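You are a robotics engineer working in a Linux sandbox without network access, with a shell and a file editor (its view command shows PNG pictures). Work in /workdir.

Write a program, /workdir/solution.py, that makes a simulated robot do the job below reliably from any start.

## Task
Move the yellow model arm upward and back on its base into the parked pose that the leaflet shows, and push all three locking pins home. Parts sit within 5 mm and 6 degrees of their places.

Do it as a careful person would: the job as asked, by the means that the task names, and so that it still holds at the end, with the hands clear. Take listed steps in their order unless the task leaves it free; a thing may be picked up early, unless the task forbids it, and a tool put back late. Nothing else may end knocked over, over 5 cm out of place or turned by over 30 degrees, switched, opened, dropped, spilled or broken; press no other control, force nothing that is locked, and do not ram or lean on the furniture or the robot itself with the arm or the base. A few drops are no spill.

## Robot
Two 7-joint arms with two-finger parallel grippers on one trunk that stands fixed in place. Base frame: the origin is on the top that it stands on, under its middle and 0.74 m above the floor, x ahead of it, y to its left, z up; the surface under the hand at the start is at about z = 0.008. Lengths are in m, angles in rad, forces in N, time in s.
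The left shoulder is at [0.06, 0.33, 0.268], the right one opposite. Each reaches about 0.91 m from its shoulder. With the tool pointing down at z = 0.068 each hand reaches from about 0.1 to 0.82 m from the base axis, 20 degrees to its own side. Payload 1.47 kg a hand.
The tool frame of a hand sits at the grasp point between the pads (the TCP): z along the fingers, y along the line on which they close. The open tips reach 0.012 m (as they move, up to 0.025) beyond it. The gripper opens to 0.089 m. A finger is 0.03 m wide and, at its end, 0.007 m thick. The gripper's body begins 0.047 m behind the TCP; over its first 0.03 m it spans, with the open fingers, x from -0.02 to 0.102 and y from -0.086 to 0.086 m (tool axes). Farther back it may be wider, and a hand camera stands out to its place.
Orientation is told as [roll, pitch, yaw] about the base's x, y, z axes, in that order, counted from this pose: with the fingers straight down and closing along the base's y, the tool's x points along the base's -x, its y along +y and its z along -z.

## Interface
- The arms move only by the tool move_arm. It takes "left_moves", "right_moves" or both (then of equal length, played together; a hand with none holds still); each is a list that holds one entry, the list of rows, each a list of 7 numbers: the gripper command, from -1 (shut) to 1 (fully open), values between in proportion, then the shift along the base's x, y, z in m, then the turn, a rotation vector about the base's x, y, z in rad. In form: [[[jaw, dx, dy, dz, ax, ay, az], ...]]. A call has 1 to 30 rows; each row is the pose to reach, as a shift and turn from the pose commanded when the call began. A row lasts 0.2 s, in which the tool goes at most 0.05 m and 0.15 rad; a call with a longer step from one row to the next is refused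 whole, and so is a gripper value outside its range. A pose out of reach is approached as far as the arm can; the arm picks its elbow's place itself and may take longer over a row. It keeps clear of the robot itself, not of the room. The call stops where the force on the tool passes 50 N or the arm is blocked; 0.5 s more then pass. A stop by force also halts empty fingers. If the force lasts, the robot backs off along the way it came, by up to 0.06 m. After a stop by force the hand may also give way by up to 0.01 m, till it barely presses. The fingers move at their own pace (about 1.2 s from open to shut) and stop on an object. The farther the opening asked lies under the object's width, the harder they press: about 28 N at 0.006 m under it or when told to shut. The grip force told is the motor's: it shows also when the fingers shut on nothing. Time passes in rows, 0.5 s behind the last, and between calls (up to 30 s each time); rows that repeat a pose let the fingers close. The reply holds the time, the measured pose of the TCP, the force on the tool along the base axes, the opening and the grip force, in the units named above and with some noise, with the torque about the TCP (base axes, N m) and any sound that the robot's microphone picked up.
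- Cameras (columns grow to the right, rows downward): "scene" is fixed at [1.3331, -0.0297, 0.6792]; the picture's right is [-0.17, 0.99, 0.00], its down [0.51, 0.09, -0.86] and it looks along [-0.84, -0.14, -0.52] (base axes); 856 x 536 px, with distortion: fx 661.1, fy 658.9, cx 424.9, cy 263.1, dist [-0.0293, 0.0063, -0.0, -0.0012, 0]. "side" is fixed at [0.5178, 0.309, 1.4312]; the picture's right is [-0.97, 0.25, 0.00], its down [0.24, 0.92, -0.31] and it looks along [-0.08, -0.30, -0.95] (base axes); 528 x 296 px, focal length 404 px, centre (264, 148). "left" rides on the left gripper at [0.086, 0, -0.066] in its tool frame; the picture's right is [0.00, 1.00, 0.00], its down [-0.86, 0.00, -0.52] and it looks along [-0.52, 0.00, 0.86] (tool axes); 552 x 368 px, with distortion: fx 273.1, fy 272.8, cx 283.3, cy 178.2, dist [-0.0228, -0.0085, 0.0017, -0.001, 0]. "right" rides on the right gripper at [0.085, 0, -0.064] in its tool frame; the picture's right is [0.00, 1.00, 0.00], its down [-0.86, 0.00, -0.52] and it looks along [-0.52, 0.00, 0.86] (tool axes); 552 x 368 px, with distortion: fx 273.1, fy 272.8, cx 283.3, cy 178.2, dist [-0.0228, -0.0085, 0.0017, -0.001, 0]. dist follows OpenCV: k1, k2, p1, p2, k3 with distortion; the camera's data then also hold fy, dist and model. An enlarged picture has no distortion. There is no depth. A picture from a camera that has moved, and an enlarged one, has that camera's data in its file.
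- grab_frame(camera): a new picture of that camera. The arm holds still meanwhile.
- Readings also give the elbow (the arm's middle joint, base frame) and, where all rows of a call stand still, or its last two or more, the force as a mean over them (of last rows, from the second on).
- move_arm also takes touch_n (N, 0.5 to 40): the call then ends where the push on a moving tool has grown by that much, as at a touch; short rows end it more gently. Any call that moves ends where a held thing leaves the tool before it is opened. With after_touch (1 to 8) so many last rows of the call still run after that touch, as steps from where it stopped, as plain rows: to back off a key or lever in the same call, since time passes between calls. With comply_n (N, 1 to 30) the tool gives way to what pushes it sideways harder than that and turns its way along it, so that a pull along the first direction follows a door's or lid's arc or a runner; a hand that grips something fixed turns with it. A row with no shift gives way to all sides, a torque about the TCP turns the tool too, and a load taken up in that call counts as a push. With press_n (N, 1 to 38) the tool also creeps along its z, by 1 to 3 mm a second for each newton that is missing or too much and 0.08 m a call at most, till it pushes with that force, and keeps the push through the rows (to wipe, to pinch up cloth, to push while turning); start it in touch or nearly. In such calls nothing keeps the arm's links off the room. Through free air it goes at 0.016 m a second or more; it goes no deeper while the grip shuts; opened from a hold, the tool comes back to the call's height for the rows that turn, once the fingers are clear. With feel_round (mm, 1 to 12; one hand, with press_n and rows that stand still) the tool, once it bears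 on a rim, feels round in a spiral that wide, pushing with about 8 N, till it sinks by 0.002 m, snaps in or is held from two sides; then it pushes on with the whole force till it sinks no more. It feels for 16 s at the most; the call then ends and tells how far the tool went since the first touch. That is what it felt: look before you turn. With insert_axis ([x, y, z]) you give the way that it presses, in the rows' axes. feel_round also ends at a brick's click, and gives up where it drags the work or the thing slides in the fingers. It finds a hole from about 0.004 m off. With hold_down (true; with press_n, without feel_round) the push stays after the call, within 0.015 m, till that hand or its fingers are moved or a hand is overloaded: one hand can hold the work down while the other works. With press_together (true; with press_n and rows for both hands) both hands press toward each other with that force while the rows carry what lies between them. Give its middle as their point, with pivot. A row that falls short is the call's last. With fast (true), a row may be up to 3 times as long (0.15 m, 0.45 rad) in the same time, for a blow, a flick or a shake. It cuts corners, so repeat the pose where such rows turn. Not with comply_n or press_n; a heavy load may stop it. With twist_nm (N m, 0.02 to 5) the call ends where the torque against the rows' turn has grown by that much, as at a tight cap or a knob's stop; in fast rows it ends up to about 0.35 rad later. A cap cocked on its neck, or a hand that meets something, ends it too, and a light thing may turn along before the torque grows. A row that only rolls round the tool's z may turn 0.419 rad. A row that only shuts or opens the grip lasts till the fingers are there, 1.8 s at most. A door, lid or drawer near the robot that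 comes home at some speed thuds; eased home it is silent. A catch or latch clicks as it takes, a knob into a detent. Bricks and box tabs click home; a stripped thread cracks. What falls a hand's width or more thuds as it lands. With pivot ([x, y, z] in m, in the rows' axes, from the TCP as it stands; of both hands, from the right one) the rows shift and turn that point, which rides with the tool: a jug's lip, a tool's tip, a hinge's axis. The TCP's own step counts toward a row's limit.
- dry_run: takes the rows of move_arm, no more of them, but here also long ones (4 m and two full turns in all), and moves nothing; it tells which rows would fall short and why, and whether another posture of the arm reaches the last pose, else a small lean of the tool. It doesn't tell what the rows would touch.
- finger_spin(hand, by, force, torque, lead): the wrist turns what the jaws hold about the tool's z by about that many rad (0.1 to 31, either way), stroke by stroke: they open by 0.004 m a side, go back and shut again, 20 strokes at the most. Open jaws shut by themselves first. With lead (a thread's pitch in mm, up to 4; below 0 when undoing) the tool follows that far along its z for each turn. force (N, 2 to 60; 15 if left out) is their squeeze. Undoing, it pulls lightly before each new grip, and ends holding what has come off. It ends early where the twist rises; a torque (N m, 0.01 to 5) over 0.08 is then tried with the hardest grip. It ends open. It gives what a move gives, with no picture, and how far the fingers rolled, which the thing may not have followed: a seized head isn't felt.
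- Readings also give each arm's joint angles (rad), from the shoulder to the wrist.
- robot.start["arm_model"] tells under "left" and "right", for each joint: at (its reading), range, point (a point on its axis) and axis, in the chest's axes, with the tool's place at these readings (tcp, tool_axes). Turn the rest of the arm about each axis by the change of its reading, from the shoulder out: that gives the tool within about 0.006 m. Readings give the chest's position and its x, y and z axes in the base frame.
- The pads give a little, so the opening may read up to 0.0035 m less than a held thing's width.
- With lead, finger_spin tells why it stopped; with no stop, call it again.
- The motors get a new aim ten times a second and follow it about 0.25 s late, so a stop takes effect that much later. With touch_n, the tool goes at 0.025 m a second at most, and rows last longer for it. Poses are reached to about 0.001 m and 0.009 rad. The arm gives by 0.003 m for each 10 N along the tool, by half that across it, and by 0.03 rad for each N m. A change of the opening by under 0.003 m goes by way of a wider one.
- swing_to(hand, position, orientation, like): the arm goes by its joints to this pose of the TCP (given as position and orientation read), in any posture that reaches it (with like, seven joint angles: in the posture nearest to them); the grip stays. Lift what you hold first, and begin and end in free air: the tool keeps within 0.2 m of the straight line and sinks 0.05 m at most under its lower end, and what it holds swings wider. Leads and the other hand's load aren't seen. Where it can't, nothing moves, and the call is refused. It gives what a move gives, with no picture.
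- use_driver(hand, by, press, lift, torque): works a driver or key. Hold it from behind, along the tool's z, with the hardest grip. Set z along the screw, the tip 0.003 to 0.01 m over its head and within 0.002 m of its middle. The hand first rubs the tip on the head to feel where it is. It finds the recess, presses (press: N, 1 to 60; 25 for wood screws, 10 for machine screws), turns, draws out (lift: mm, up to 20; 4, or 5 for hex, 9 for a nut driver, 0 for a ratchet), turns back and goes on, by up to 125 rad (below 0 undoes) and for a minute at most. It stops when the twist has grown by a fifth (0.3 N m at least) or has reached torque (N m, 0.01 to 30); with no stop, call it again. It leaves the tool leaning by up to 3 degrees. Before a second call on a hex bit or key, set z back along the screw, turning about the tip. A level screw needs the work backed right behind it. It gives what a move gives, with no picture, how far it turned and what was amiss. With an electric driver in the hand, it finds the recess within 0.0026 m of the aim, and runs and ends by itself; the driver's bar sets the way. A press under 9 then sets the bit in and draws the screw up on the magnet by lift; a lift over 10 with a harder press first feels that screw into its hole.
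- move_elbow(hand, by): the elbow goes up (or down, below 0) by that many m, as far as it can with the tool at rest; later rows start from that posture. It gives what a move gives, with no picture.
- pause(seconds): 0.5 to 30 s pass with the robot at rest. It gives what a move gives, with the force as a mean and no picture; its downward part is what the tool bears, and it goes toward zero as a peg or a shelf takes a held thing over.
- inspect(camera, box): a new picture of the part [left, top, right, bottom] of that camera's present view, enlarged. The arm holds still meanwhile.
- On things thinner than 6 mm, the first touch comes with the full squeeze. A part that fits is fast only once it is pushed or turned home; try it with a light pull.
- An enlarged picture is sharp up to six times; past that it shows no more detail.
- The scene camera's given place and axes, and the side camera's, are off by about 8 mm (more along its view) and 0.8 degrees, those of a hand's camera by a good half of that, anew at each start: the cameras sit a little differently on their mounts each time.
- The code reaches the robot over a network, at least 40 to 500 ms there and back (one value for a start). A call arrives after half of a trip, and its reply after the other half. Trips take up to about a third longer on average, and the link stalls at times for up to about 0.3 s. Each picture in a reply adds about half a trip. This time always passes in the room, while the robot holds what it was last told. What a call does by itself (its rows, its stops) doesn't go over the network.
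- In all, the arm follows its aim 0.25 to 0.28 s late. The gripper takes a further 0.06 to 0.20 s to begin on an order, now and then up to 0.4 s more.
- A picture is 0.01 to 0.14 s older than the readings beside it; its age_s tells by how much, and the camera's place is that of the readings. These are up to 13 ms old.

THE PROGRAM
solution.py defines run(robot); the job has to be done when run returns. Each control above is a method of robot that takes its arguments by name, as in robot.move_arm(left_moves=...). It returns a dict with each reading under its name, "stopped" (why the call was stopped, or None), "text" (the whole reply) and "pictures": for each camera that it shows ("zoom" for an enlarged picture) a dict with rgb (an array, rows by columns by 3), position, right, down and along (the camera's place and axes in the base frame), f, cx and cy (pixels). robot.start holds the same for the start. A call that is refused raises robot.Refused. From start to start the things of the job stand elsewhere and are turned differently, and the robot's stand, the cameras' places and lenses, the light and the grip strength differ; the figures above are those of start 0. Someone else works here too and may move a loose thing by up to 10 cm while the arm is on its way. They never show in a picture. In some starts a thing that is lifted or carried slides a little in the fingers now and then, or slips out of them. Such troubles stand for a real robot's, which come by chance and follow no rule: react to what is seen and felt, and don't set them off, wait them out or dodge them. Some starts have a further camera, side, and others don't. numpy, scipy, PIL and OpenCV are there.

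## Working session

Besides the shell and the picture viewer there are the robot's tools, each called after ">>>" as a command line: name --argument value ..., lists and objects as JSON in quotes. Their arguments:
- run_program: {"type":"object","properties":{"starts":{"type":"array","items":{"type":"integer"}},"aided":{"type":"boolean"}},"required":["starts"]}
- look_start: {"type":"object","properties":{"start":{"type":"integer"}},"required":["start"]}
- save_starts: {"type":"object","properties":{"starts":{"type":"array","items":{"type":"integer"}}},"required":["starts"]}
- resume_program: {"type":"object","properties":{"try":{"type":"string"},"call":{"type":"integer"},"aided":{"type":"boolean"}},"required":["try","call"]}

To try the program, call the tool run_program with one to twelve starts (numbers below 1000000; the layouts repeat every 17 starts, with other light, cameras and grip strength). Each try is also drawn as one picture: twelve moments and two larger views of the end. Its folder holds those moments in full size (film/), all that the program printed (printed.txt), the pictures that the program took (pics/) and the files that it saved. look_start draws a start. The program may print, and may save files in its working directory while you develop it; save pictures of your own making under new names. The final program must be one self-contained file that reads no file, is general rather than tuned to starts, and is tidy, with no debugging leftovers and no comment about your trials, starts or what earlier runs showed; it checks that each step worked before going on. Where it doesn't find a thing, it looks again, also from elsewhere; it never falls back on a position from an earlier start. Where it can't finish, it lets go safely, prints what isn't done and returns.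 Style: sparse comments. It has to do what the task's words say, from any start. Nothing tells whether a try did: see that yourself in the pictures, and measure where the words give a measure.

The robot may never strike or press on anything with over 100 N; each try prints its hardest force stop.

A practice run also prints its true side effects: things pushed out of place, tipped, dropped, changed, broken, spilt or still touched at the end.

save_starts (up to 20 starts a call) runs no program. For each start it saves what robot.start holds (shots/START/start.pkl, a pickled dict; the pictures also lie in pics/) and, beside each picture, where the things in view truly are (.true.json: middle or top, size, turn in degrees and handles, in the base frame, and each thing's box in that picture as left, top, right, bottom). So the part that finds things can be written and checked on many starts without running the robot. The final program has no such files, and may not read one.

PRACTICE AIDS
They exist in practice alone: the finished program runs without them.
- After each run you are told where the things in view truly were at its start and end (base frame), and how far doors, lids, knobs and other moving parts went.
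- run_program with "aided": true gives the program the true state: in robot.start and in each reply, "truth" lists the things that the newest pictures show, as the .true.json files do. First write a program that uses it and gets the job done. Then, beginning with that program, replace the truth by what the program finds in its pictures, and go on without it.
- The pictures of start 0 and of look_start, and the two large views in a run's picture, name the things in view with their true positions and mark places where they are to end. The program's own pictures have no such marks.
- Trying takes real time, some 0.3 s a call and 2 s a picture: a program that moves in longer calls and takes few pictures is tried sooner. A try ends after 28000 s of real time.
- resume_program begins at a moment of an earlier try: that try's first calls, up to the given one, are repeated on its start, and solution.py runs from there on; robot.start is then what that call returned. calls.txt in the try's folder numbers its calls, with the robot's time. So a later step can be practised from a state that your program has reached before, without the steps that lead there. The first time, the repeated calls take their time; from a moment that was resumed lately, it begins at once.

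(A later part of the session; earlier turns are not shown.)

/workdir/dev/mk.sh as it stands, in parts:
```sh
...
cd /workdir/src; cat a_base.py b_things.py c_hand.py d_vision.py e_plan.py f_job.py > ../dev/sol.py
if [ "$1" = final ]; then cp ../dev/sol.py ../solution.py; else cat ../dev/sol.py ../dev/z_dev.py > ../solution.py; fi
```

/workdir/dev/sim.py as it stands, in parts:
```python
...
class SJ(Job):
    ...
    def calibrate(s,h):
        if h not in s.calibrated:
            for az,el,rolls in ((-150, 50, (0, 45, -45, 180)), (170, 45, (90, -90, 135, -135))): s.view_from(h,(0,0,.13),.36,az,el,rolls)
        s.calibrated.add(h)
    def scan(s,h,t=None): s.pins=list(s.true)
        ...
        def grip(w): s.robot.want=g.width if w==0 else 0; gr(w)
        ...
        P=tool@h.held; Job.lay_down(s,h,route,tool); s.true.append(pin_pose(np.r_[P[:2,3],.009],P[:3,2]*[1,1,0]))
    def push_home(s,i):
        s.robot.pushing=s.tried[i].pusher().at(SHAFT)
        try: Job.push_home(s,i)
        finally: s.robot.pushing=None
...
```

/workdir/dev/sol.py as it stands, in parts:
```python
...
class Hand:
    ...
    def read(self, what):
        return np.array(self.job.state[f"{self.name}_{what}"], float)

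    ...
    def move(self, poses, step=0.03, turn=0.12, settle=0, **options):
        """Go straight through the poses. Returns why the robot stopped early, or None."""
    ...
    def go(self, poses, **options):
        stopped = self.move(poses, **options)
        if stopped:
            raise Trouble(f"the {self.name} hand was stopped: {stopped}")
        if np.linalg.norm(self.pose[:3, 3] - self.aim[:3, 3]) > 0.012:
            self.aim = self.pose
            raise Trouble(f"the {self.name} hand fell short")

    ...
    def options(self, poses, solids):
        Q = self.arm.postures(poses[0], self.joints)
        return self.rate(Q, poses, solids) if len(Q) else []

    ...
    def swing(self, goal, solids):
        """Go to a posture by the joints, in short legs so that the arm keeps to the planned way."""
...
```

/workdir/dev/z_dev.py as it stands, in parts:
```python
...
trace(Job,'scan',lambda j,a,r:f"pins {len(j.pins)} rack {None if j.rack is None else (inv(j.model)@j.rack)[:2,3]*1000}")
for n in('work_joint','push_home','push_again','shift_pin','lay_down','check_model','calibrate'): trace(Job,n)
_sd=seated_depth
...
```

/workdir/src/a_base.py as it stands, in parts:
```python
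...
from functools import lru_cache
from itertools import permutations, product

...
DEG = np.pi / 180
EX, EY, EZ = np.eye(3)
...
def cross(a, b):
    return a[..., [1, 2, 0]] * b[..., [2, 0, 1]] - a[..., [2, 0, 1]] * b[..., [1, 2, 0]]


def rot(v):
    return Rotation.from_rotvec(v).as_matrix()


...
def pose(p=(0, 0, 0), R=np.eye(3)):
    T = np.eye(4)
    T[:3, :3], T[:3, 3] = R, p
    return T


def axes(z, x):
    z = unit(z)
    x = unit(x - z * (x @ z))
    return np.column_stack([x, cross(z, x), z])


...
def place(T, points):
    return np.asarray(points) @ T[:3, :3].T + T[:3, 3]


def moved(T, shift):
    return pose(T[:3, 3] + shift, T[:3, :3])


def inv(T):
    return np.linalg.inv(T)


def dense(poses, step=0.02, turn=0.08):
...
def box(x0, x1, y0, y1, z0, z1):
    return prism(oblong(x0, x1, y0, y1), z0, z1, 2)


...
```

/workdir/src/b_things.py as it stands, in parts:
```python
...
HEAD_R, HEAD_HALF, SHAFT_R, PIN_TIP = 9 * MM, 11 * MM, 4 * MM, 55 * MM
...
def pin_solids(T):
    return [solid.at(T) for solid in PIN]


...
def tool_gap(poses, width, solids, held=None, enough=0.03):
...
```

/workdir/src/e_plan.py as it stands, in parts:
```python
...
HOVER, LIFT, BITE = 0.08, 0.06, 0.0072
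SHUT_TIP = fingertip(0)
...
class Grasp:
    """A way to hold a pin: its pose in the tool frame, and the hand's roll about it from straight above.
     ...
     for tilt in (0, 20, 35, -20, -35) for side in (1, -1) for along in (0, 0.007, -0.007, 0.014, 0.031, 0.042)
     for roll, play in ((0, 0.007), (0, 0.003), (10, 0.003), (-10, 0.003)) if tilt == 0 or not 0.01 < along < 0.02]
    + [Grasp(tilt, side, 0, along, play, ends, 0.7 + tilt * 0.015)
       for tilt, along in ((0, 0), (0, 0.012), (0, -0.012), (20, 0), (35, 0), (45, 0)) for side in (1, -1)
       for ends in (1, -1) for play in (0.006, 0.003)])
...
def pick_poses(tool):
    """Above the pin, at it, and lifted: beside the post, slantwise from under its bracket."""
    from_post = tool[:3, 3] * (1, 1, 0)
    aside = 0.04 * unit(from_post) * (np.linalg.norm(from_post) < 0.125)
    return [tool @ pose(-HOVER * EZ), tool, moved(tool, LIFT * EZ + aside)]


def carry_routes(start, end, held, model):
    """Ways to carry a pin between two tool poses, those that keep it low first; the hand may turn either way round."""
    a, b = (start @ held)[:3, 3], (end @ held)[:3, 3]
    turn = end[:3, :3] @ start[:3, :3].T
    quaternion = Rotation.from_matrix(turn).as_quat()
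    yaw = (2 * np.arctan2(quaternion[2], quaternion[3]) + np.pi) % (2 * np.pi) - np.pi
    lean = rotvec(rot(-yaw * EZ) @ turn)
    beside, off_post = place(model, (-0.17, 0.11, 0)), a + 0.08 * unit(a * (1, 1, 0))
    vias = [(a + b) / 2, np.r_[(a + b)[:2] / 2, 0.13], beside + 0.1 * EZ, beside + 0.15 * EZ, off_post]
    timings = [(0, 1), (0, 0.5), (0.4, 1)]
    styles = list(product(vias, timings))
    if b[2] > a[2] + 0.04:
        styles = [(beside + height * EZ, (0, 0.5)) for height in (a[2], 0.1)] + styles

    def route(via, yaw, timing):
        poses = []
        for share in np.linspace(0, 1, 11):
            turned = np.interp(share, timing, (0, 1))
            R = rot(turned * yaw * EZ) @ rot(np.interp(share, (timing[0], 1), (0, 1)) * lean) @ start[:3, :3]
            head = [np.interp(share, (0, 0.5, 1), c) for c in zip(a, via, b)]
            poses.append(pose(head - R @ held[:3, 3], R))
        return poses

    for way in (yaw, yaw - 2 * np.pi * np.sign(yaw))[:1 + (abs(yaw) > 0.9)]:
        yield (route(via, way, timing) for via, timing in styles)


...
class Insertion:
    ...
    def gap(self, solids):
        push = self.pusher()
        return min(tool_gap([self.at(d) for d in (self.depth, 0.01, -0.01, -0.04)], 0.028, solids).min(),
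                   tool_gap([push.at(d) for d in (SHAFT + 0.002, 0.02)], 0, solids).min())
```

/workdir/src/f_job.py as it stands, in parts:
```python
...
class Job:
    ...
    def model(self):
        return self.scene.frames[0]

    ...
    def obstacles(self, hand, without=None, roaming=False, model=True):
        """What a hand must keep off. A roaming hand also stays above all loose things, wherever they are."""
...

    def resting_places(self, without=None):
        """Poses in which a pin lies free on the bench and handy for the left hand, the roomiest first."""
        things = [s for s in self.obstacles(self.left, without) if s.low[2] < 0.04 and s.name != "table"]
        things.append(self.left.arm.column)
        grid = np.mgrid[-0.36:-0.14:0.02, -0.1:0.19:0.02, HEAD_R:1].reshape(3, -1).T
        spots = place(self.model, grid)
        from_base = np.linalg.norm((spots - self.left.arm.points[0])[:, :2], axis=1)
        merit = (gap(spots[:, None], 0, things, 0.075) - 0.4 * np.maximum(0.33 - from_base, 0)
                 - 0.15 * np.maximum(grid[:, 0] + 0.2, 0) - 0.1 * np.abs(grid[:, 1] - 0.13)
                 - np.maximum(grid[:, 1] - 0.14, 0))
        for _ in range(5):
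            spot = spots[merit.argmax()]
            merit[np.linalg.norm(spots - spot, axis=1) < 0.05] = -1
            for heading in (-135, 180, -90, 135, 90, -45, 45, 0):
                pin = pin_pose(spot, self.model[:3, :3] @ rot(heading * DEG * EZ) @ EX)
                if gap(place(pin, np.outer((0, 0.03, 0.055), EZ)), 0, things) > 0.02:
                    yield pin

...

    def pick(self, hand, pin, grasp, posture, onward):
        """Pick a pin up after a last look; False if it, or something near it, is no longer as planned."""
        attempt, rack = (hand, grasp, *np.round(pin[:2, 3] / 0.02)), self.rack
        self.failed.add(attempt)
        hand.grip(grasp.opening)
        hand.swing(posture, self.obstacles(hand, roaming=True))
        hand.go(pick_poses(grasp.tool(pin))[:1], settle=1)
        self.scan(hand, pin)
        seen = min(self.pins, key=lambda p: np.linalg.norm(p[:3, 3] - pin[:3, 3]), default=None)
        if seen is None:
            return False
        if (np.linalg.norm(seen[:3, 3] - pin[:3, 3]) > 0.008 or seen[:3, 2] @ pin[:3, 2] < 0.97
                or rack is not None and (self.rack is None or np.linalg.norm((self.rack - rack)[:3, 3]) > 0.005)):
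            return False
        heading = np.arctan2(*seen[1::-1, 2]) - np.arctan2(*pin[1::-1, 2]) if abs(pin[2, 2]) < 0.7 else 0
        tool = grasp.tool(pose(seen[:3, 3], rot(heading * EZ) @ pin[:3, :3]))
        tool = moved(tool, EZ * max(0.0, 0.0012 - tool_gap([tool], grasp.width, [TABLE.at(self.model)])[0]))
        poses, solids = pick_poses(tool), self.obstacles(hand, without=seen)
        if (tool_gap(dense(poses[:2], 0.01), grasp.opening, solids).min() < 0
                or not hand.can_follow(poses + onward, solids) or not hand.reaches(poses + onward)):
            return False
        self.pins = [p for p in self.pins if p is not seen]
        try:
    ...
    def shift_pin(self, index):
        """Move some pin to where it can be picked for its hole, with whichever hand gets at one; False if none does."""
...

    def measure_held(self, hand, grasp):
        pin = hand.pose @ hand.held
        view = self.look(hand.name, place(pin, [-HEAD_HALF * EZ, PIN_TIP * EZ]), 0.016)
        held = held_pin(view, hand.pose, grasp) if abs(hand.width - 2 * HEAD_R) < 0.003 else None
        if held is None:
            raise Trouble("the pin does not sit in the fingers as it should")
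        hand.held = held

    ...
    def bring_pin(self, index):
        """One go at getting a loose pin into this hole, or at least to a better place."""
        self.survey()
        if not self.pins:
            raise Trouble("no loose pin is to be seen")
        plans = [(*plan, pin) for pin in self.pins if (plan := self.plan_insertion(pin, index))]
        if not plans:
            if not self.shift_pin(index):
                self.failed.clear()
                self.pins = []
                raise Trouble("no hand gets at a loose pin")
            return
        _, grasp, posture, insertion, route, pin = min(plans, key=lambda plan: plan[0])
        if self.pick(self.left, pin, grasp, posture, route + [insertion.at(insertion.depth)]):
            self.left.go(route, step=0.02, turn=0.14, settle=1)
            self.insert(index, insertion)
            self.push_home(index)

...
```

```bash
cd /workdir; python - <<'EOF'
p='src/e_plan.py'; s=open(p).read()
s=s.replace('''     for roll, play in ((0, 0.007), (0, 0.003), (10, 0.003), (-10, 0.003)) if tilt == 0 or not 0.01 < along < 0.02]
''','''     for roll, play in ((0, 0.007), (0, 0.003), (10, 0.003), (-10, 0.003)) if tilt == 0 or not 0.01 < along < 0.02]
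    + [Grasp(0, side, roll, 0, 0.003, cost=1.5) for side in (1, -1) for roll in (15, -15)]
''')
s=s.replace('''def carry_routes(''','''def nudges(pin, way, solids):
    """Poses in which the shut fingers slide a pin 4 cm this way, upright ones first."""
    leans = [(0, 0)] + list(product((20, 35, 50), range(0, 360, 45)))
    for (lean, toward), spin, aside in product(leans, (0, 90, 180, 270), (0, 0.01, -0.01)):
        R = rot(lean * DEG * rot(toward * DEG * EZ) @ way) @ axes(-EZ, rot((spin + 90) * DEG * EZ) @ way)
        corners = box(-16, 16, -7, 7, 0, 0) @ R.T
        low = corners[corners[:, 2] < corners[:, 2].min() + 0.002].mean(0)
        tool = pose(pin[:3, 3] - 0.006 * EZ + aside * cross(EZ, way) - low - SHUT_TIP * R[:, 2], R)
        behind = [moved(tool, -back * way) for back in np.arange(0.008, 0.09, 0.004)]
        touching = np.flatnonzero(tool_gap(behind, 0, pin_solids(pin)) < 0.002)
        if not len(touching) or touching[-1] + 1 == len(behind):
            continue
        start = behind[touching[-1] + 1]
        end, clear = moved(start, 0.044 * way), moved(start, 0.036 * way)
        poses = [start @ pose(-HOVER * EZ), start, end, clear, clear @ pose(-HOVER * EZ)]
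        if (tool_gap(poses[1:3], 0, solids).min() > 0.0015 and tool_gap(dense(poses, 0.01), 0, solids).min() > 0.0015
                and tool_gap(dense(poses[:2], 0.01), 0, pin_solids(pin)).min() > 0.001):
            yield poses


def carry_routes(''')
open(p,'w').write(s)

p='src/f_job.py'; s=open(p).read()
a=s.index('    def resting_places('); b=s.index('        for _ in range(5):\n            spot')
s=s[:a]+'''    def low_things(self, without):
        solids = self.obstacles(self.left, without) + [self.left.arm.column]
        return [s for s in solids if s.low[2] < 0.06 and s.name != "table"]

    def merit(self, spots, things):
        """How well spots suit a pin: roomy, handy for the left hand and back from the bench's edge."""
        x, y, _ = place(inv(self.model), spots).T
        from_base = np.linalg.norm((spots - self.left.arm.points[0])[:, :2], axis=1)
        return (gap(spots[:, None], 0, things, 0.075) - 0.4 * np.maximum(0.33 - from_base, 0)
                - 0.15 * np.maximum(x + 0.2, 0) - 0.1 * np.abs(y - 0.13) - np.maximum(y - 0.14, 0))

    def resting_places(self, without=None):
        """Poses in which a pin lies free on the bench, the best first."""
        things = self.low_things(without)
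        spots = place(self.model, np.mgrid[-0.36:-0.14:0.02, -0.1:0.19:0.02, HEAD_R:1].reshape(3, -1).T)
        merit = self.merit(spots, things)
'''+s[b:]
a=s.index('    def pick(self'); b=s.index('        heading = np.arctan2(*seen')
s=s[:a]+'''    def last_look(self, hand, pin, hover, posture):
        """Go above a pin and measure it again; None if it, or something near it, is no longer as planned."""
        rack = self.rack
        hand.swing(posture, self.obstacles(hand, roaming=True))
        hand.go([hover], settle=1)
        self.scan(hand, pin)
        if rack is not None and (self.rack is None or np.linalg.norm((self.rack - rack)[:3, 3]) > 0.005):
            return None
        return next((seen for seen in self.pins
                     if np.linalg.norm((seen - pin)[:3, 3]) < 0.008 and seen[:3, 2] @ pin[:3, 2] > 0.97), None)

    def pick(self, hand, pin, grasp, posture, onward):
        """Pick a pin up; False if things are no longer as planned."""
        attempt = (hand, grasp, *np.round(pin[:2, 3] / 0.02))
        self.failed.add(attempt)
        hand.grip(grasp.opening)
        seen = self.last_look(hand, pin, pick_poses(grasp.tool(pin))[0], posture)
        if seen is None:
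            return False
'''+s[b:]
s=s.replace('''    def measure_held(self''','''    def nudge_pin(self):
        """Slide a pin that no hand can pick up toward a better spot; False if no hand gets at one."""
        ways = rot(np.outer(np.arange(0, 360, 20) * DEG, EZ)) @ EX
        for hand, pin in product(self.hands, self.pins):
            solids, things = self.obstacles(hand, without=pin), self.low_things(pin)
            body = place(pin, np.outer((0, 0.03, 0.051), EZ))
            for k in np.argsort(-self.merit(pin[:3, 3] + 0.04 * ways, things)):
                attempt = (hand, k, *np.round(pin[:2, 3] / 0.02))
                path = body + np.array([0.01, 0.025, 0.045])[:, None, None] * ways[k]
                if (attempt in self.failed or place(inv(self.model), path[-1, 0])[1] > 0.2
                        or gap(path, np.array([HEAD_R, SHAFT_R, SHAFT_R]), things).min() < -0.001):
                    continue
                for poses in islice(nudges(pin, ways[k], solids + [hand.arm.column]), 30):
                    for _, posture, _ in hand.options(poses, solids)[:1]:
                        self.failed.add(attempt)
                        self.slide(hand, pin, poses, posture)
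                        return True
        return False

    def slide(self, hand, pin, poses, posture):
        self.calibrate(hand)
        hand.grip(0)
        seen = self.last_look(hand, pin, poses[0], posture)
        if seen is None or np.linalg.norm((seen - pin)[:3, 3]) > 0.003:
            return
        self.pins = [p for p in self.pins if p is not seen]
        hand.go([poses[1] @ pose(-0.04 * EZ)], step=0.015)
        stopped = hand.move(poses[1:2], step=0.004, touch_n=4) or hand.move(poses[2:3], step=0.003, touch_n=5)
        back = moved(hand.pose, (poses[3] - poses[2])[:3, 3] * 0.25) if stopped else poses[3]
        hand.go([back, back @ pose(-HOVER * EZ)], step=0.01)

    def measure_held(self''')
s=s.replace('''            if not self.shift_pin(index):
''','''            if not self.shift_pin(index) and not self.nudge_pin():
''')
open(p,'w').write(s)
p='src/a_base.py'; s=open(p).read()
s=s.replace("import permutations, product","import islice, permutations, product"); open(p,'w').write(s)
p='dev/sim.py'; s=open(p).read()
s=s.replace("    def push_home(s,i):","""    def slide(s,h,pin,poses,q):
        Job.slide(s,h,pin,poses,q); d=(poses[2]-poses[1])[:3,3]*.9; s.true=[moved(p,d) if p is pin else p for p in s.true]
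        s.notes.append(f"N{h.name[0]}{(s.model[:3,:3].T@d*1000)[:2].round()}")
    def push_home(s,i):""")
open(p,'w').write(s)
p='dev/z_dev.py'; s=open(p).read()
s=s.replace("'check_model','calibrate')","'check_model','nudge_pin','slide')"); open(p,'w').write(s)
EOF
dev/mk.sh; cd dev; export OMP_NUM_THREADS=1; (timeout 550 python sim.py 0:100 0:105 0:107 0:109 0:117 0:119 4:4 > /tmp/a.txt & timeout 550 python sim.py 1:100 1:105 1:113 1:118 2:6 > /tmp/b.txt; wait); cat /tmp/a.txt /tmp/b.txt | cut -c1-170
```

```text
0 100 ok 8s Nl[39.  3.] L(-341,-87,-59)shiftE1.1 L(-260,140,180) 
0 105 ok 17s Nl[ 38. -10.] L(-347,-102,-52)shift2.0 L(-260,140,90) 
0 107 FAIL [[25.0, -109.0, -155]] 58s  ['no hand gets at a loose pin']
0 109 ok 3s L(73,195,-6)shift2.6 L(-260,140,-135) 
0 117 FAIL [[101.0, -12.0, -46]] 43s  ['no hand gets at a loose pin']
0 119 FAIL [[101.0, -58.0, -27]] 29s  ['no hand gets at a loose pin']
4 4 ok 92s L(-222,188,-137) L(-372,134,-32)shift0.5 L(-180,140,90) Nl[-39.  -3.] Nl[28. 28.] L(-310,-58,-7)shiftE1.1 L(-180,140,135) 
1 100 ok 21s Nl[36. 17.] L(-387,93,-160) 
1 105 FAIL [[137.0, -90.0, 19]] 34s  ['no hand gets at a loose pin']
1 113 ok 11s Nl[-28. -28.] L(-220,-22,169) 
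1 118 FAIL [[-280.0, -97.0, -37]] 37s  ['no hand gets at a loose pin']
2 6 FAIL [[-269.0, -90.0, -178]] 50s L(-145,167,163) L(-228,143,164) ['no hand gets at a loose pin']
```

```bash
cd /workdir; ls; ls dev runs; wc -l src/*; cat dev/mk.sh
```

```text
dev
pics
runs
shots
solution.py
src
start0
summ.py
dev:
e1.py
e2.py
e3.py
e4.py
e5.py
fit1.pkl
fitdims.py
geo.py
he5.npy
holes.py
kin.py
kin_.py
lay.py
leaf.py
m2.py
mk.sh
off.py
post.pkl
sheet.py
sim.py
sol.py
t1.py
t10.py
t11.py
t12.py
t13.py
t14.py
t15.py
t2.py
t3.py
t4.py
t5.py
t6.py
t7.py
t8.py
t9.py
t_coarse.py
tri.py
vis.py
vkin.py
x1.py
x2.py
xlib.py
z_dev.py
z_drop.py

runs:
002_start0
003_start0
004_start5
005_start13
005_start15
005_start7
006_start5
007_start5
008_start5
009_start5
011_start0
012_start0
013_start0
014_start2
014_start5
015_start1
015_start3
015_start4
016_start4
017_start4
018_start10
018_start11
018_start6
018_start7
018_start8
018_start9
019_start12
019_start13
019_start14
019_start15
019_start16
019_start17
020_start19
020_start26
020_start28
020_start33
  158 src/a_base.py
  227 src/b_things.py
  148 src/c_hand.py
  421 src/d_vision.py
  210 src/e_plan.py
  658 src/f_job.py
 1822 total
#!/bin/bash
cd /workdir/src; cat a_base.py b_things.py c_hand.py d_vision.py e_plan.py f_job.py > ../dev/sol.py
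if [ "$1" = final ]; then cp ../dev/sol.py ../solution.py; else cat ../dev/sol.py ../dev/z_dev.py > ../solution.py; fi
```

```bash
cd /workdir; cat src/a_base.py src/b_things.py src/c_hand.py
```

```text
"""Park the yellow training arm as its leaflet shows and push the three locking pins home."""
import warnings
from functools import lru_cache
from itertools import islice, permutations, product

import cv2
import numpy as np
from scipy.ndimage import gaussian_filter1d
from scipy.spatial import ConvexHull
from scipy.spatial.transform import Rotation

MM = 0.001
DEG = np.pi / 180
EX, EY, EZ = np.eye(3)
HANDS = ("left", "right")
TOOL_DOWN = np.diag([-1.0, 1.0, -1.0])


class Trouble(Exception):
    """A step did not go as planned."""


# ---------------------------------------------------------------- geometry

def unit(v):
    v = np.asarray(v, float)
    return v / np.maximum(np.linalg.norm(v, axis=-1, keepdims=True), 1e-12)


def cross(a, b):
    return a[..., [1, 2, 0]] * b[..., [2, 0, 1]] - a[..., [2, 0, 1]] * b[..., [1, 2, 0]]


def rot(v):
    return Rotation.from_rotvec(v).as_matrix()


def rotvec(R):
    return Rotation.from_matrix(R).as_rotvec()


def pose(p=(0, 0, 0), R=np.eye(3)):
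    T = np.eye(4)
    T[:3, :3], T[:3, 3] = R, p
    return T


def axes(z, x):
    z = unit(z)
    x = unit(x - z * (x @ z))
    return np.column_stack([x, cross(z, x), z])


def square_to(d):
    return axes(d, np.eye(3)[np.argmin(np.abs(d))])


def place(T, points):
    return np.asarray(points) @ T[:3, :3].T + T[:3, 3]


def moved(T, shift):
    return pose(T[:3, 3] + shift, T[:3, :3])


def inv(T):
    return np.linalg.inv(T)


def dense(poses, step=0.02, turn=0.08):
    out = [poses[0]]
    for B in poses[1:]:
        A = out[-1]
        d, w = B[:3, 3] - A[:3, 3], rotvec(B[:3, :3] @ A[:3, :3].T)
        n = max(1, int(np.ceil(max(np.linalg.norm(d) / step, np.linalg.norm(w) / turn) - 1e-6)))
        s = np.arange(1, n + 1)[:, None] / n
        out += [pose(p, R) for p, R in zip(A[:3, 3] + s * d, rot(s * w) @ A[:3, :3])]
    return np.array(out)


def circle(u, v, r, n=32):
    a = np.arange(n) * 2 * np.pi / n
    return np.c_[u + r * np.cos(a), v + r * np.sin(a)]


def oblong(u0, u1, v0, v1, cut=0):
    corners = [(u, v, np.sign(u0 + u1 - 2 * u), np.sign(v0 + v1 - 2 * v)) for u in (u0, u1) for v in (v0, v1)]
    return np.unique([p for u, v, a, b in corners for p in ((u + a * cut, v), (u, v + b * cut))], axis=0)


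def prism(outline, low, high, axis, bevel=0):
    """Corners in m of a prism given in mm; with a bevel, outline is a function of the inset."""
    layers = [(low, outline), (high, outline)] if not bevel else [
        (low, outline(bevel)), (low + bevel, outline(0)), (high - bevel, outline(0)), (high, outline(bevel))]
    return np.vstack([np.insert(np.asarray(o, float), axis, h, axis=1) for h, o in layers]) * MM


def box(x0, x1, y0, y1, z0, z1):
    return prism(oblong(x0, x1, y0, y1), z0, z1, 2)


class Solid:
    """A convex body. Its colour is Yellow, blacK, Light, Steel, Red or Grey."""

    def __init__(self, name, corners, colour="G", planes=None):
        self.name, self.corners, self.colour = name, corners, colour
        self.planes = np.unique(ConvexHull(corners).equations.round(7), axis=0) if planes is None else planes
        self.low, self.high = corners.min(0), corners.max(0)

    def at(self, T):
        normals = self.planes[:, :3] @ T[:3, :3].T
        planes = np.c_[normals, self.planes[:, 3] - normals @ T[:3, 3]]
        return Solid(self.name, place(T, self.corners), self.colour, planes)

    def skin(self, spacing):
        points = []
        for a, b, c in self.corners[ConvexHull(self.corners).simplices]:
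            n = int(np.ceil(max(map(np.linalg.norm, (b - a, c - b, a - c))) / spacing * 2))
            i, j = np.triu_indices(n + 1)
            points.append(a + np.outer(i, b - a) / n + np.outer(n - j, c - a) / n)
        points = np.vstack(points)
        first = np.unique(np.round(points / spacing), axis=0, return_index=True)[1]
        return np.vstack([self.corners, points[first]])


def gap(points, radii, solids, enough=0.03):
    """Least free distance from each row of balls to the solids."""
    flat = points.reshape(-1, 3)
    r = np.broadcast_to(radii, points.shape[:-1]).reshape(-1)
    best = np.full(len(flat), enough)
    reach = (r + enough)[:, None]
    low, high = flat - reach, flat + reach
    all_low, all_high = low.min(0), high.max(0)
    for s in solids:
        if (all_high < s.low).any() or (all_low > s.high).any():
            continue
        near = np.flatnonzero(((high > s.low) & (low < s.high)).all(1))
        if len(near):
            d = (flat[near] @ s.planes[:, :3].T + s.planes[:, 3]).max(1) - r[near]
            best[near] = np.minimum(best[near], d)
    return best.reshape(points.shape[:-1]).min(-1)


def first_hit(solids, eye, rays, reach=1e9):
    """Index of the solid that each ray meets first within its reach, or -1."""
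    depth = np.full((len(solids) + 1, len(rays)), np.inf)
    depth[-1] = reach
    for i, s in enumerate(solids):
        middle = (s.low + s.high) / 2 - eye
        near = np.flatnonzero(np.linalg.norm(cross(rays, middle), axis=1) < np.linalg.norm(s.high - s.low) / 2)
        slope = rays[near] @ s.planes[:, :3].T
        t = -(s.planes[:, :3] @ eye + s.planes[:, 3]) / np.where(np.abs(slope) < 1e-12, 1e-12, slope)
        enter, leave = np.where(slope < 0, t, -np.inf).max(1), np.where(slope >= 0, t, np.inf).min(1)
        depth[i, near] = np.where((enter < leave) & (enter > 0), enter, np.inf)
    hit = depth.argmin(0)
    return np.where(hit == len(solids), -1, hit)


# ---------------------------------------------------------------- the things of the job

# Model frame: origin on the table under the turret's axis, x to the pallet, y to the pin side.
# Joints: turret, upper arm, forearm, wrist. Each link's z runs along it.
TURRET, UPPER, FORE, WRIST = range(4)
JOINT_NAMES = ("turret", "upper arm", "forearm", "wrist")
WORKING = np.array([28, -55, -98, -27]) * DEG
PARKED = np.array([0, 18, -148, 35]) * DEG
LINK_LENGTHS = (0.128, 0.170, 0.140)


def rounded(*discs):
    return lambda inset: np.vstack([circle(u, v, r - inset) for u, v, r in discs])


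def tapered(disc, half_width, height):
    return lambda inset: np.vstack([rounded(disc)(inset), [[s * (half_width - inset), height] for s in (-1, 1)]])


MODEL = [(link, Solid(name, corners, colour)) for link, name, colour, corners in (
    (0, "plate", "L", prism(oblong(-105, 255, -99, 185, 4), 0, 8, 2)),
    (0, "flange", "K", prism(oblong(-90, 90, -90, 90, 16), 8, 15, 2)),
    (0, "block", "K", prism(oblong(-76, 76, -76, 76, 14), 15, 56, 2)),
    (1, "disc", "Y", prism(rounded((0, 0, 48), (-52.5, 52.5, 13)), 57, 72, 2, 1.5)),
    (1, "upright", "Y", prism(tapered((0, 128, 42), 42, 72), -26, -2, 1, 2)),
    (1, "motor", "K", prism(rounded((0, 128, 21)), -60, -26, 1, 1.5)),
    (2, "upper", "Y", prism(rounded((0, 0, 30), (0, 170, 23)), 0, 24, 1, 2)),
    (2, "cap", "K", prism(rounded((0, 0, 15)), 23, 28, 1, 1)),
    (2, "cap", "K", prism(rounded((0, 170, 15)), 23, 28, 1, 1)),
    (2, "label", "K", box(-9, 9, 24, 24.2, 56, 114)),
    (3, "elbow", "Y", prism(rounded((0, 0, 42)), -26, -2, 1, 2)),
    (3, "fore", "Y", prism(tapered((0, 140, 14), 21, 36), -26, -2, 1, 2)),
    (3, "motor", "K", prism(rounded((0, 0, 17)), -52, -26, 1, 1.5)),
    (4, "wrist", "K", prism(tapered((0, 0, 15), 12, 24), 0.5, 23.5, 1, 2)),
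    (4, "palm", "K", prism(lambda i: oblong(i - 19, 19 - i, 24 + i, 42 - i), 0, 24, 1, 1)),
    (4, "claw", "S", box(5.5, 13.5, 6, 18, 42, 66)),
    (4, "claw", "S", box(-13.5, -5.5, 6, 18, 42, 66)))]

# Name, link, mouth and way in of each hole, in the leaflet's order.
HOLES = (("turret pin", 1, np.array([-52, 52, 72]) * MM, -EZ),
         ("shoulder pin", 2, np.array([0, 24, 31]) * MM, -EY),
         ("elbow pin", 2, np.array([0, 24, 139]) * MM, -EY))
LOCKED_BY = (TURRET, UPPER, FORE)

# The bench that the model is screwed to, in the model frame.
TABLE = Solid("table", box(-1500, 1500, -700, 250, -60, 0))
FIXTURES = [Solid("pegboard", box(-1500, 1500, -700, -570, 0, 1200)),
            Solid("pallet", box(157, 249, -34, 58, 0, 21) @ rot(-WORKING[TURRET] * EZ)),
            Solid("pallet", box(164, 242, -27, 51, 0, 33) @ rot(-WORKING[TURRET] * EZ)),
            Solid("leaflet", box(100, 800, -570, -100, 0, 290)),
            Solid("leaflet", box(290, 800, -100, 100, 0, 290))]
# The robot's camera post, in the base frame.
POST = [Solid("post", prism(circle(0, 0, 52, 16), 0, 56, 2)),
        Solid("post", box(-120, 66, -34, 34, 55, 95)),
        Solid("post", np.vstack([box(-30, 15, -21, 21, 90, 91), box(-255, -195, -30, 30, 1000, 1001)]))]

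# Pin frame: origin in the middle of the head, z to the tip.
HEAD_R, HEAD_HALF, SHAFT_R, PIN_TIP = 9 * MM, 11 * MM, 4 * MM, 55 * MM
SHAFT, PIN_LENGTH = PIN_TIP - HEAD_HALF, PIN_TIP + HEAD_HALF
PIN = [Solid("head", np.vstack([prism(circle(0, 0, r), -z, z, 2) for r, z in ((9, 9.5), (8.6, 10.6), (7.5, 11))]), "R"),
       Solid("shaft", prism(circle(0, 0, 4), 11, 48, 2), "S"),
       Solid("tip", np.vstack([prism(circle(0, 0, 4), 47.9, 50, 2), prism(circle(0, 0, 2.3), 54.5, 55, 2)]), "S")]
RACK = Solid("rack", prism(oblong(-70, 70, -30, 30, 8), 0, 34, 2))
RACK_PITCH = 50 * MM
RACK_HOLES = np.array([(i * RACK_PITCH, 0, 34 * MM) for i in (-1, 0, 1)])


def link_frames(state):
    """Frames of base, turret, upper arm, forearm and wrist for (x, y, z, yaw, four joints)."""
    def turned(angle, i, j, p=(0, 0, 0)):
        T = pose(p)
        T[i, i] = T[j, j] = np.cos(angle)
        T[j, i], T[i, j] = np.sin(angle), -np.sin(angle)
        return T

    frames = [turned(state[3], 0, 1, state[:3])]
    frames.append(frames[0] @ turned(state[4], 0, 1))
    for length, angle in zip(LINK_LENGTHS, state[5:8]):
        frames.append(frames[-1] @ turned(angle, 0, 2, length * EZ))
    return frames


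def model_solids(state):
    frames = link_frames(state)
    return [solid.at(frames[link]) for link, solid in MODEL]


def pin_solids(T):
    return [solid.at(T) for solid in PIN]


# ---------------------------------------------------------------- the robot's body

PAD_HALF = 16 * MM
FULL_WIDTH = 0.089
HAND_CAMERA = pose([0.086, 0, -0.066], axes(np.array([-0.517, 0, 0.856]), EY))


def fingertip(width):
    """How far the tips reach beyond the TCP."""
    return np.sqrt(0.055 ** 2 - (width / 2 - 0.009) ** 2) - 0.030


@lru_cache(None)
def gripper_solids(width_mm):
    half, tip = width_mm / 2, fingertip(width_mm * MM) / MM
    knuckle = [np.interp(width_mm, (0, 36, 89), v) for v in ((53, 68, 89), (-38, -50, -67))]
    solids = []
    for side in (1, -1):
        mirror = np.array([1, side, 1])
        linkage = [(half + 4, tip - 40), (half + 18, tip - 40), (half + 33, tip - 56), knuckle,
                   (knuckle[0], knuckle[1] - 12), (40, -80), (8, -60)]
        solids += [Solid("pad", box(-16, 16, half, half + 7, tip - 40, tip) * mirror, "K"),
                   Solid("pad", box(-8, 8, half + 7, half + 14, tip - 46, tip - 8) * mirror, "K"),
                   Solid("linkage", prism(linkage, -14, 14, 0) * mirror, "K")]
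    return solids + [
        Solid("body", np.vstack([box(-22, 27, -51, 51, -48, -47), box(-37, 37, -51, 51, -152, -100)])),
        Solid("body", box(-58, -34, -17, 17, -119, -81)),
        Solid("body", prism(circle(0, 0, 55, 10), -200, -150, 2)),
        Solid("camera", prism([(75, -77), (97, -66), (109, -87), (88, -103), (35, -130), (35, -112)], -15, 15, 1))]


@lru_cache(None)
def gripper_skin(width_mm):
    """Points on the gripper and the berth that each needs."""
    grain = {"pad": (5, 0), "linkage": (12, 3), "body": (18, 8), "camera": (12, 6)}
    skins = [(s.skin(grain[s.name][0] * MM), grain[s.name][1] * MM) for s in gripper_solids(width_mm)]
    return np.vstack([p for p, _ in skins]), np.concatenate([np.full(len(p), r) for p, r in skins])


def tool_gap(poses, width, solids, held=None, enough=0.03):
    points, radii = gripper_skin(round(width / MM))
    if held is not None:
        points = np.vstack([points, place(held, np.outer(np.linspace(0, 0.051, 9), EZ))])
        radii = np.r_[radii, HEAD_R, HEAD_R, np.full(7, SHAFT_R)]
    poses = np.asarray(poses)
    return gap(points @ poses[:, :3, :3].transpose(0, 2, 1) + poses[:, None, :3, 3], radii, solids, enough)


class Arm:
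    """Kinematics of one arm, for many postures at once."""

    # Balls that cover the links: between which joints, how far along, and radius.
    BALLS = np.array([(0, 0, 0, 0.09), (0, 2, 0.35, 0.085), (0, 2, 0.7, 0.08), (2, 3, 0.5, 0.095),
                      (3, 4, 0.25, 0.08), (3, 4, 0.5, 0.07), (3, 4, 0.75, 0.07), (4, 4, 0, 0.078),
                      (4, 6, 0.5, 0.068), (7, 7, 0, 0.062), (6, 6, 0, 0.052)])

    def __init__(self, start, hand):
        model = start["arm_model"][hand]
        chest = pose(start["chest position"], np.array(start["chest axes"]).T)
        self.zero, self.limits = np.array(model["at"]), np.array(model["range"])
        self.points = place(chest, model["point"])
        self.axes = unit(np.array(model["axis"]) @ chest[:3, :3].T)
        self.tool = chest @ pose(model["tcp"], rot(rotvec(np.array(model["tool_axes"]).T)))
        self.skew = np.array([np.cross(np.eye(3), a) for a in self.axes])
        x, y = self.points[0, :2] / MM
        self.column = Solid("column", prism(circle(x, y, 68, 16), 0, 300, 2))

    def forward(self, Q):
        d = (Q - self.zero)[..., None, None]
        turns = np.eye(3) + np.sin(d) * self.skew + (1 - np.cos(d)) * (self.skew @ self.skew)
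        T, points, directions = np.tile(np.eye(4), (len(Q), 1, 1)), [], []
        for i, point in enumerate(self.points):
            points.append(T[:, :3, :3] @ point + T[:, :3, 3])
            directions.append(T[:, :3, :3] @ self.axes[i])
            T[:, :3, :3] = T[:, :3, :3] @ turns[:, i]
            T[:, :3, 3] = points[-1] - T[:, :3, :3] @ point
        return T @ self.tool, np.stack(points, 1), np.stack(directions, 1)

    def correction(self, Q, goal, damping=1e-5):
        T, points, directions = self.forward(Q)
        J = np.concatenate([cross(directions, T[:, None, :3, 3] - points), directions], 2)
        error = np.c_[goal[:3, 3] - T[:, :3, 3], rotvec(goal[:3, :3] @ T[:, :3, :3].transpose(0, 2, 1))]
        dq = J @ np.linalg.solve(J.transpose(0, 2, 1) @ J + damping * np.eye(6), error[..., None])
        return dq[..., 0], np.abs(error).max(1)

    def postures(self, goal, near):
        """Postures of the elbow-up kind that reach a pose."""
        rng = np.random.default_rng(0)
        way = goal[:2, 3] - self.points[0, :2]
        heading = np.arctan2(way[1], way[0]) * np.sign(self.axes[0, 2])
        Q = np.array([heading, 0.2, 0, 1.8, 0, 1.0, 0]) + rng.uniform(-1, 1, (60, 7)) * [.9, .7, 1, .6, 2.4, .9, 3]
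        Q[0] = near
        for i in range(36):
            dq, error = self.correction(Q, goal, 1e-3 if i < 24 else 1e-5)
            Q = Q + dq / np.maximum(1, np.abs(dq).max(1) / 0.5)[:, None]
            Q = np.clip(Q, self.limits[:, 0] + 0.05, self.limits[:, 1] - 0.05)
        Q = Q[(error < 2e-4) & (np.abs(Q[:, 2]) < 1.5)]
        return Q[np.sort(np.unique(np.round(Q / 0.3), axis=0, return_index=True)[1])]

    def follow(self, Q, poses):
        """Joint paths along the poses as the robot would take them, and their room to limits and singularities."""
        paths, room = [], np.full(len(Q), 0.5)
        for T in poses:
            before = Q
            for _ in range(2):
                dq, error = self.correction(Q, T)
                Q = Q + np.clip(dq, -1, 1)
            room = np.minimum(room, np.minimum(Q - self.limits[:, 0], self.limits[:, 1] - Q).min(1))
            room = np.minimum(room, np.minimum(1.15 - np.abs(Q[:, 3] - 1.77), 0.45 - np.abs(Q - before).max(1)))
            room[error > 0.01] = -1
            paths.append(Q)
        return np.stack(paths, 1), room

    def balls(self, Q):
        T, points, _ = self.forward(Q)
        points = np.concatenate([points, (points[:, 6] - 0.097 * T[:, :3, 2])[:, None]], 1)
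        a, b, share, radii = self.BALLS.T
        a, b = points[:, a.astype(int)], points[:, b.astype(int)]
        return T, a + (b - a) * share[:, None], radii

    def link_gap(self, Q, solids):
        T, centres, radii = self.balls(Q)
        hand = np.array([[0, 0, -0.01], [0, 0, -0.08], [0.085, 0, -0.085]]) @ T[:, :3, :3].transpose(0, 2, 1)
        far = np.concatenate([centres[:, 7:], hand + T[:, None, :3, 3]], 1)
        reach = np.r_[radii[7:], 0.035, 0.055, 0.03][:, None] + radii[:3] - 0.015
        own = (np.linalg.norm(far[:, :, None] - centres[:, None, :3], axis=3) - reach).min((1, 2))
        return np.minimum.reduce([gap(centres[:, 1:], radii[1:], solids, 0.06), own,
                                  gap(centres[:, 6:], radii[6:], [self.column], 0.06)])

    def solids(self, q, width):
        T, centres, radii = self.balls(q[None])
        ball = unit([p for p in np.ndindex(3, 3, 3) if p != (1, 1, 1)] - np.ones(3)) * 1.1
        return ([Solid("arm", c + r * ball) for c, r in zip(centres[0], radii)] + [self.column]
                + [s.at(T[0]) for s in gripper_solids(round(width / MM))])


# ---------------------------------------------------------------- moving a hand

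class Hand:
    """One arm of the robot: its readings, its moves and the planning of them."""

    def __init__(self, job, name):
        self.job, self.name = job, name
        self.arm = Arm(job.robot.start, name)
        self.aim = self.pose
        self.opening = FULL_WIDTH if self.width > 0.085 else self.width
        self.held = None

    def read(self, what):
        return np.array(self.job.state[f"{self.name}_{what}"], float)

    @property
    def pose(self):
        return pose(self.read("position"), Rotation.from_euler("xyz", self.read("orientation")).as_matrix() @ TOOL_DOWN)

    @property
    def joints(self):
        return self.read("joint angles")

    @property
    def width(self):
        return float(np.clip(self.read("width"), 0, FULL_WIDTH))

    def rows(self, poses):
        jaw, turn, rows = 2 * self.opening / FULL_WIDTH - 1, np.zeros(3), []
        for T in poses:
            short = rotvec(T[:3, :3] @ self.aim[:3, :3].T)
            turn = min(short, short - 2 * np.pi * unit(short), key=lambda w: np.linalg.norm(w - turn))
            rows.append([float(v) for v in (jaw, *(T[:3, 3] - self.aim[:3, 3]), *turn)])
        return {f"{self.name}_moves": [rows]}

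    def move(self, poses, step=0.03, turn=0.12, settle=0, **options):
        """Go straight through the poses. Returns why the robot stopped early, or None."""
        todo = list(dense([self.aim, *poses], step, turn)[1:]) + [poses[-1]] * settle
        while todo:
            count = next((i for i, T in enumerate(todo[:30]) if np.trace(T[:3, :3] @ self.aim[:3, :3].T) < 0), 30)
            part, todo = todo[:count], todo[count:]
            self.job.state = self.job.robot.move_arm(**self.rows(part), **options)
            stopped = self.job.state["stopped"]
            self.aim = self.pose if stopped or "press_n" in options else part[-1]
            if stopped:
                return stopped
        return None

    def go(self, poses, **options):
        stopped = self.move(poses, **options)
        if stopped:
            raise Trouble(f"the {self.name} hand was stopped: {stopped}")
        if np.linalg.norm(self.pose[:3, 3] - self.aim[:3, 3]) > 0.012:
            self.aim = self.pose
            raise Trouble(f"the {self.name} hand fell short")

    def grip(self, width):
        if abs(width - self.opening) > 1e-4:
            self.opening = width
            self.move([self.aim], settle=1)

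    def reaches(self, poses):
        reply = self.job.robot.dry_run(**self.rows(poses))
        return not any("fall short" in key for key in reply)

    def rate(self, Q, poses, solids, berth=0.005):
        """Run from these postures through the poses: first and last postures and costs of those that can, best first."""
        paths, room = self.arm.follow(Q, dense(poses, 0.035, 0.15))
        paths, room = paths[room > 12 * berth], room[room > 12 * berth]
        if not len(paths):
            return []
        free = self.arm.link_gap(paths.reshape(-1, 7), solids).reshape(len(paths), -1).min(1)
        cost = (1.5 * (1 - free / 0.06) ** 2 + 1.5 * (1 - np.minimum(room / 0.3, 1)) ** 2
                + 0.3 * np.abs(paths[:, :, 2]).max(1) + 0.3 * (paths[:, :, 5].min(1) < 0)
                + 0.05 * np.abs(paths[:, 0] - self.joints).sum(1))
        return [(cost[i], paths[i, 0], paths[i, -1]) for i in np.argsort(cost) if free[i] > berth]

    def options(self, poses, solids):
        Q = self.arm.postures(poses[0], self.joints)
        return self.rate(Q, poses, solids) if len(Q) else []

    def can_follow(self, poses, solids):
        return bool(self.rate(self.joints[None], [self.aim, *poses], solids, 0))

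    def joint_route(self, goal, solids):
        """Corners of a free way in joint space, by two trees that grow toward each other."""
        def margins(Q):
            return np.c_[self.arm.link_gap(Q, solids),
                         tool_gap(self.arm.forward(Q)[0], self.width, solids + [self.arm.column])]

        ends = np.array([self.joints, goal])
        tight = np.minimum(margins(ends) - 0.003, 0.02)

        def free(a, b):
            Q = np.linspace(a, b, int(np.abs(b - a).max() / 0.05) + 2)
            away = np.abs(Q[:, None] - ends).max(2)
            need = np.minimum((tight + 0.04 * away[..., None]).min(1), 0.02)
            return all((margins(Q[i::4]) >= need[i::4]).all() for i in (2, 0, 1, 3) if i < len(Q))

        if free(*ends):
            return ends
        rng = np.random.default_rng(1)
        weights = np.array([2, 2, 1.5, 1.5, 1, 1, 0.5])
        trees = [[[ends[0]]], [[ends[1]]]]
        for i in range(1200):
            share = rng.uniform()
            target = ends[0] * share + ends[1] * (1 - share) + rng.normal(size=7) * (0.3 + i / 800)
            target = np.clip(target, self.arm.limits[:, 0] + 0.1, self.arm.limits[:, 1] - 0.1)
            grown = []
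            for tree in trees[::1 if i % 2 else -1]:
                branch = min(tree, key=lambda b: np.linalg.norm((b[-1] - target) * weights))
                if not grown:
                    target = branch[-1] + (target - branch[-1]) / max(1, np.abs(target - branch[-1]).max() / 0.7)
                if not free(branch[-1], target):
                    break
                tree.append(branch + [target])
                grown.append(tree)
            if len(grown) == 2:
                corners, route = trees[0][-1] + trees[1][-1][-2::-1], [ends[0]]
                while len(corners) > 1:
                    skip = next(k for k in range(len(corners) - 1, 0, -1) if k == 1 or free(corners[0], corners[k]))
                    corners = corners[skip:]
                    route.append(corners[0])
                return route
        raise Trouble(f"the {self.name} arm finds no free way")

    def swing(self, goal, solids):
        """Go to a posture by the joints, in short legs so that the arm keeps to the planned way."""
        if np.abs(goal - self.joints).max() < 0.03:
            return
        route = self.joint_route(goal, solids)
        for a, b in zip(route, route[1:]):
            legs = int(np.abs((b - a) * [2, 2, 1.5, 1.5, 1, 1, 0.7]).max() / 0.9) + 1
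            for q in np.linspace(a, b, legs + 1)[1:]:
                T = self.arm.forward(q[None])[0][0]
                with warnings.catch_warnings():
                    warnings.simplefilter("ignore")
                    angles = Rotation.from_matrix(T[:3, :3] @ TOOL_DOWN).as_euler("xyz")
                try:
                    self.job.state = self.job.robot.swing_to(
                        hand=self.name, position=T[:3, 3].tolist(), orientation=angles.tolist(), like=q.tolist())
                except self.job.robot.Refused as refusal:
                    raise Trouble(f"the {self.name} arm would not swing: {refusal}")
                self.aim = self.pose
                if self.job.state["stopped"]:
                    raise Trouble(f"the {self.name} arm was stopped: {self.job.state['stopped']}")
```

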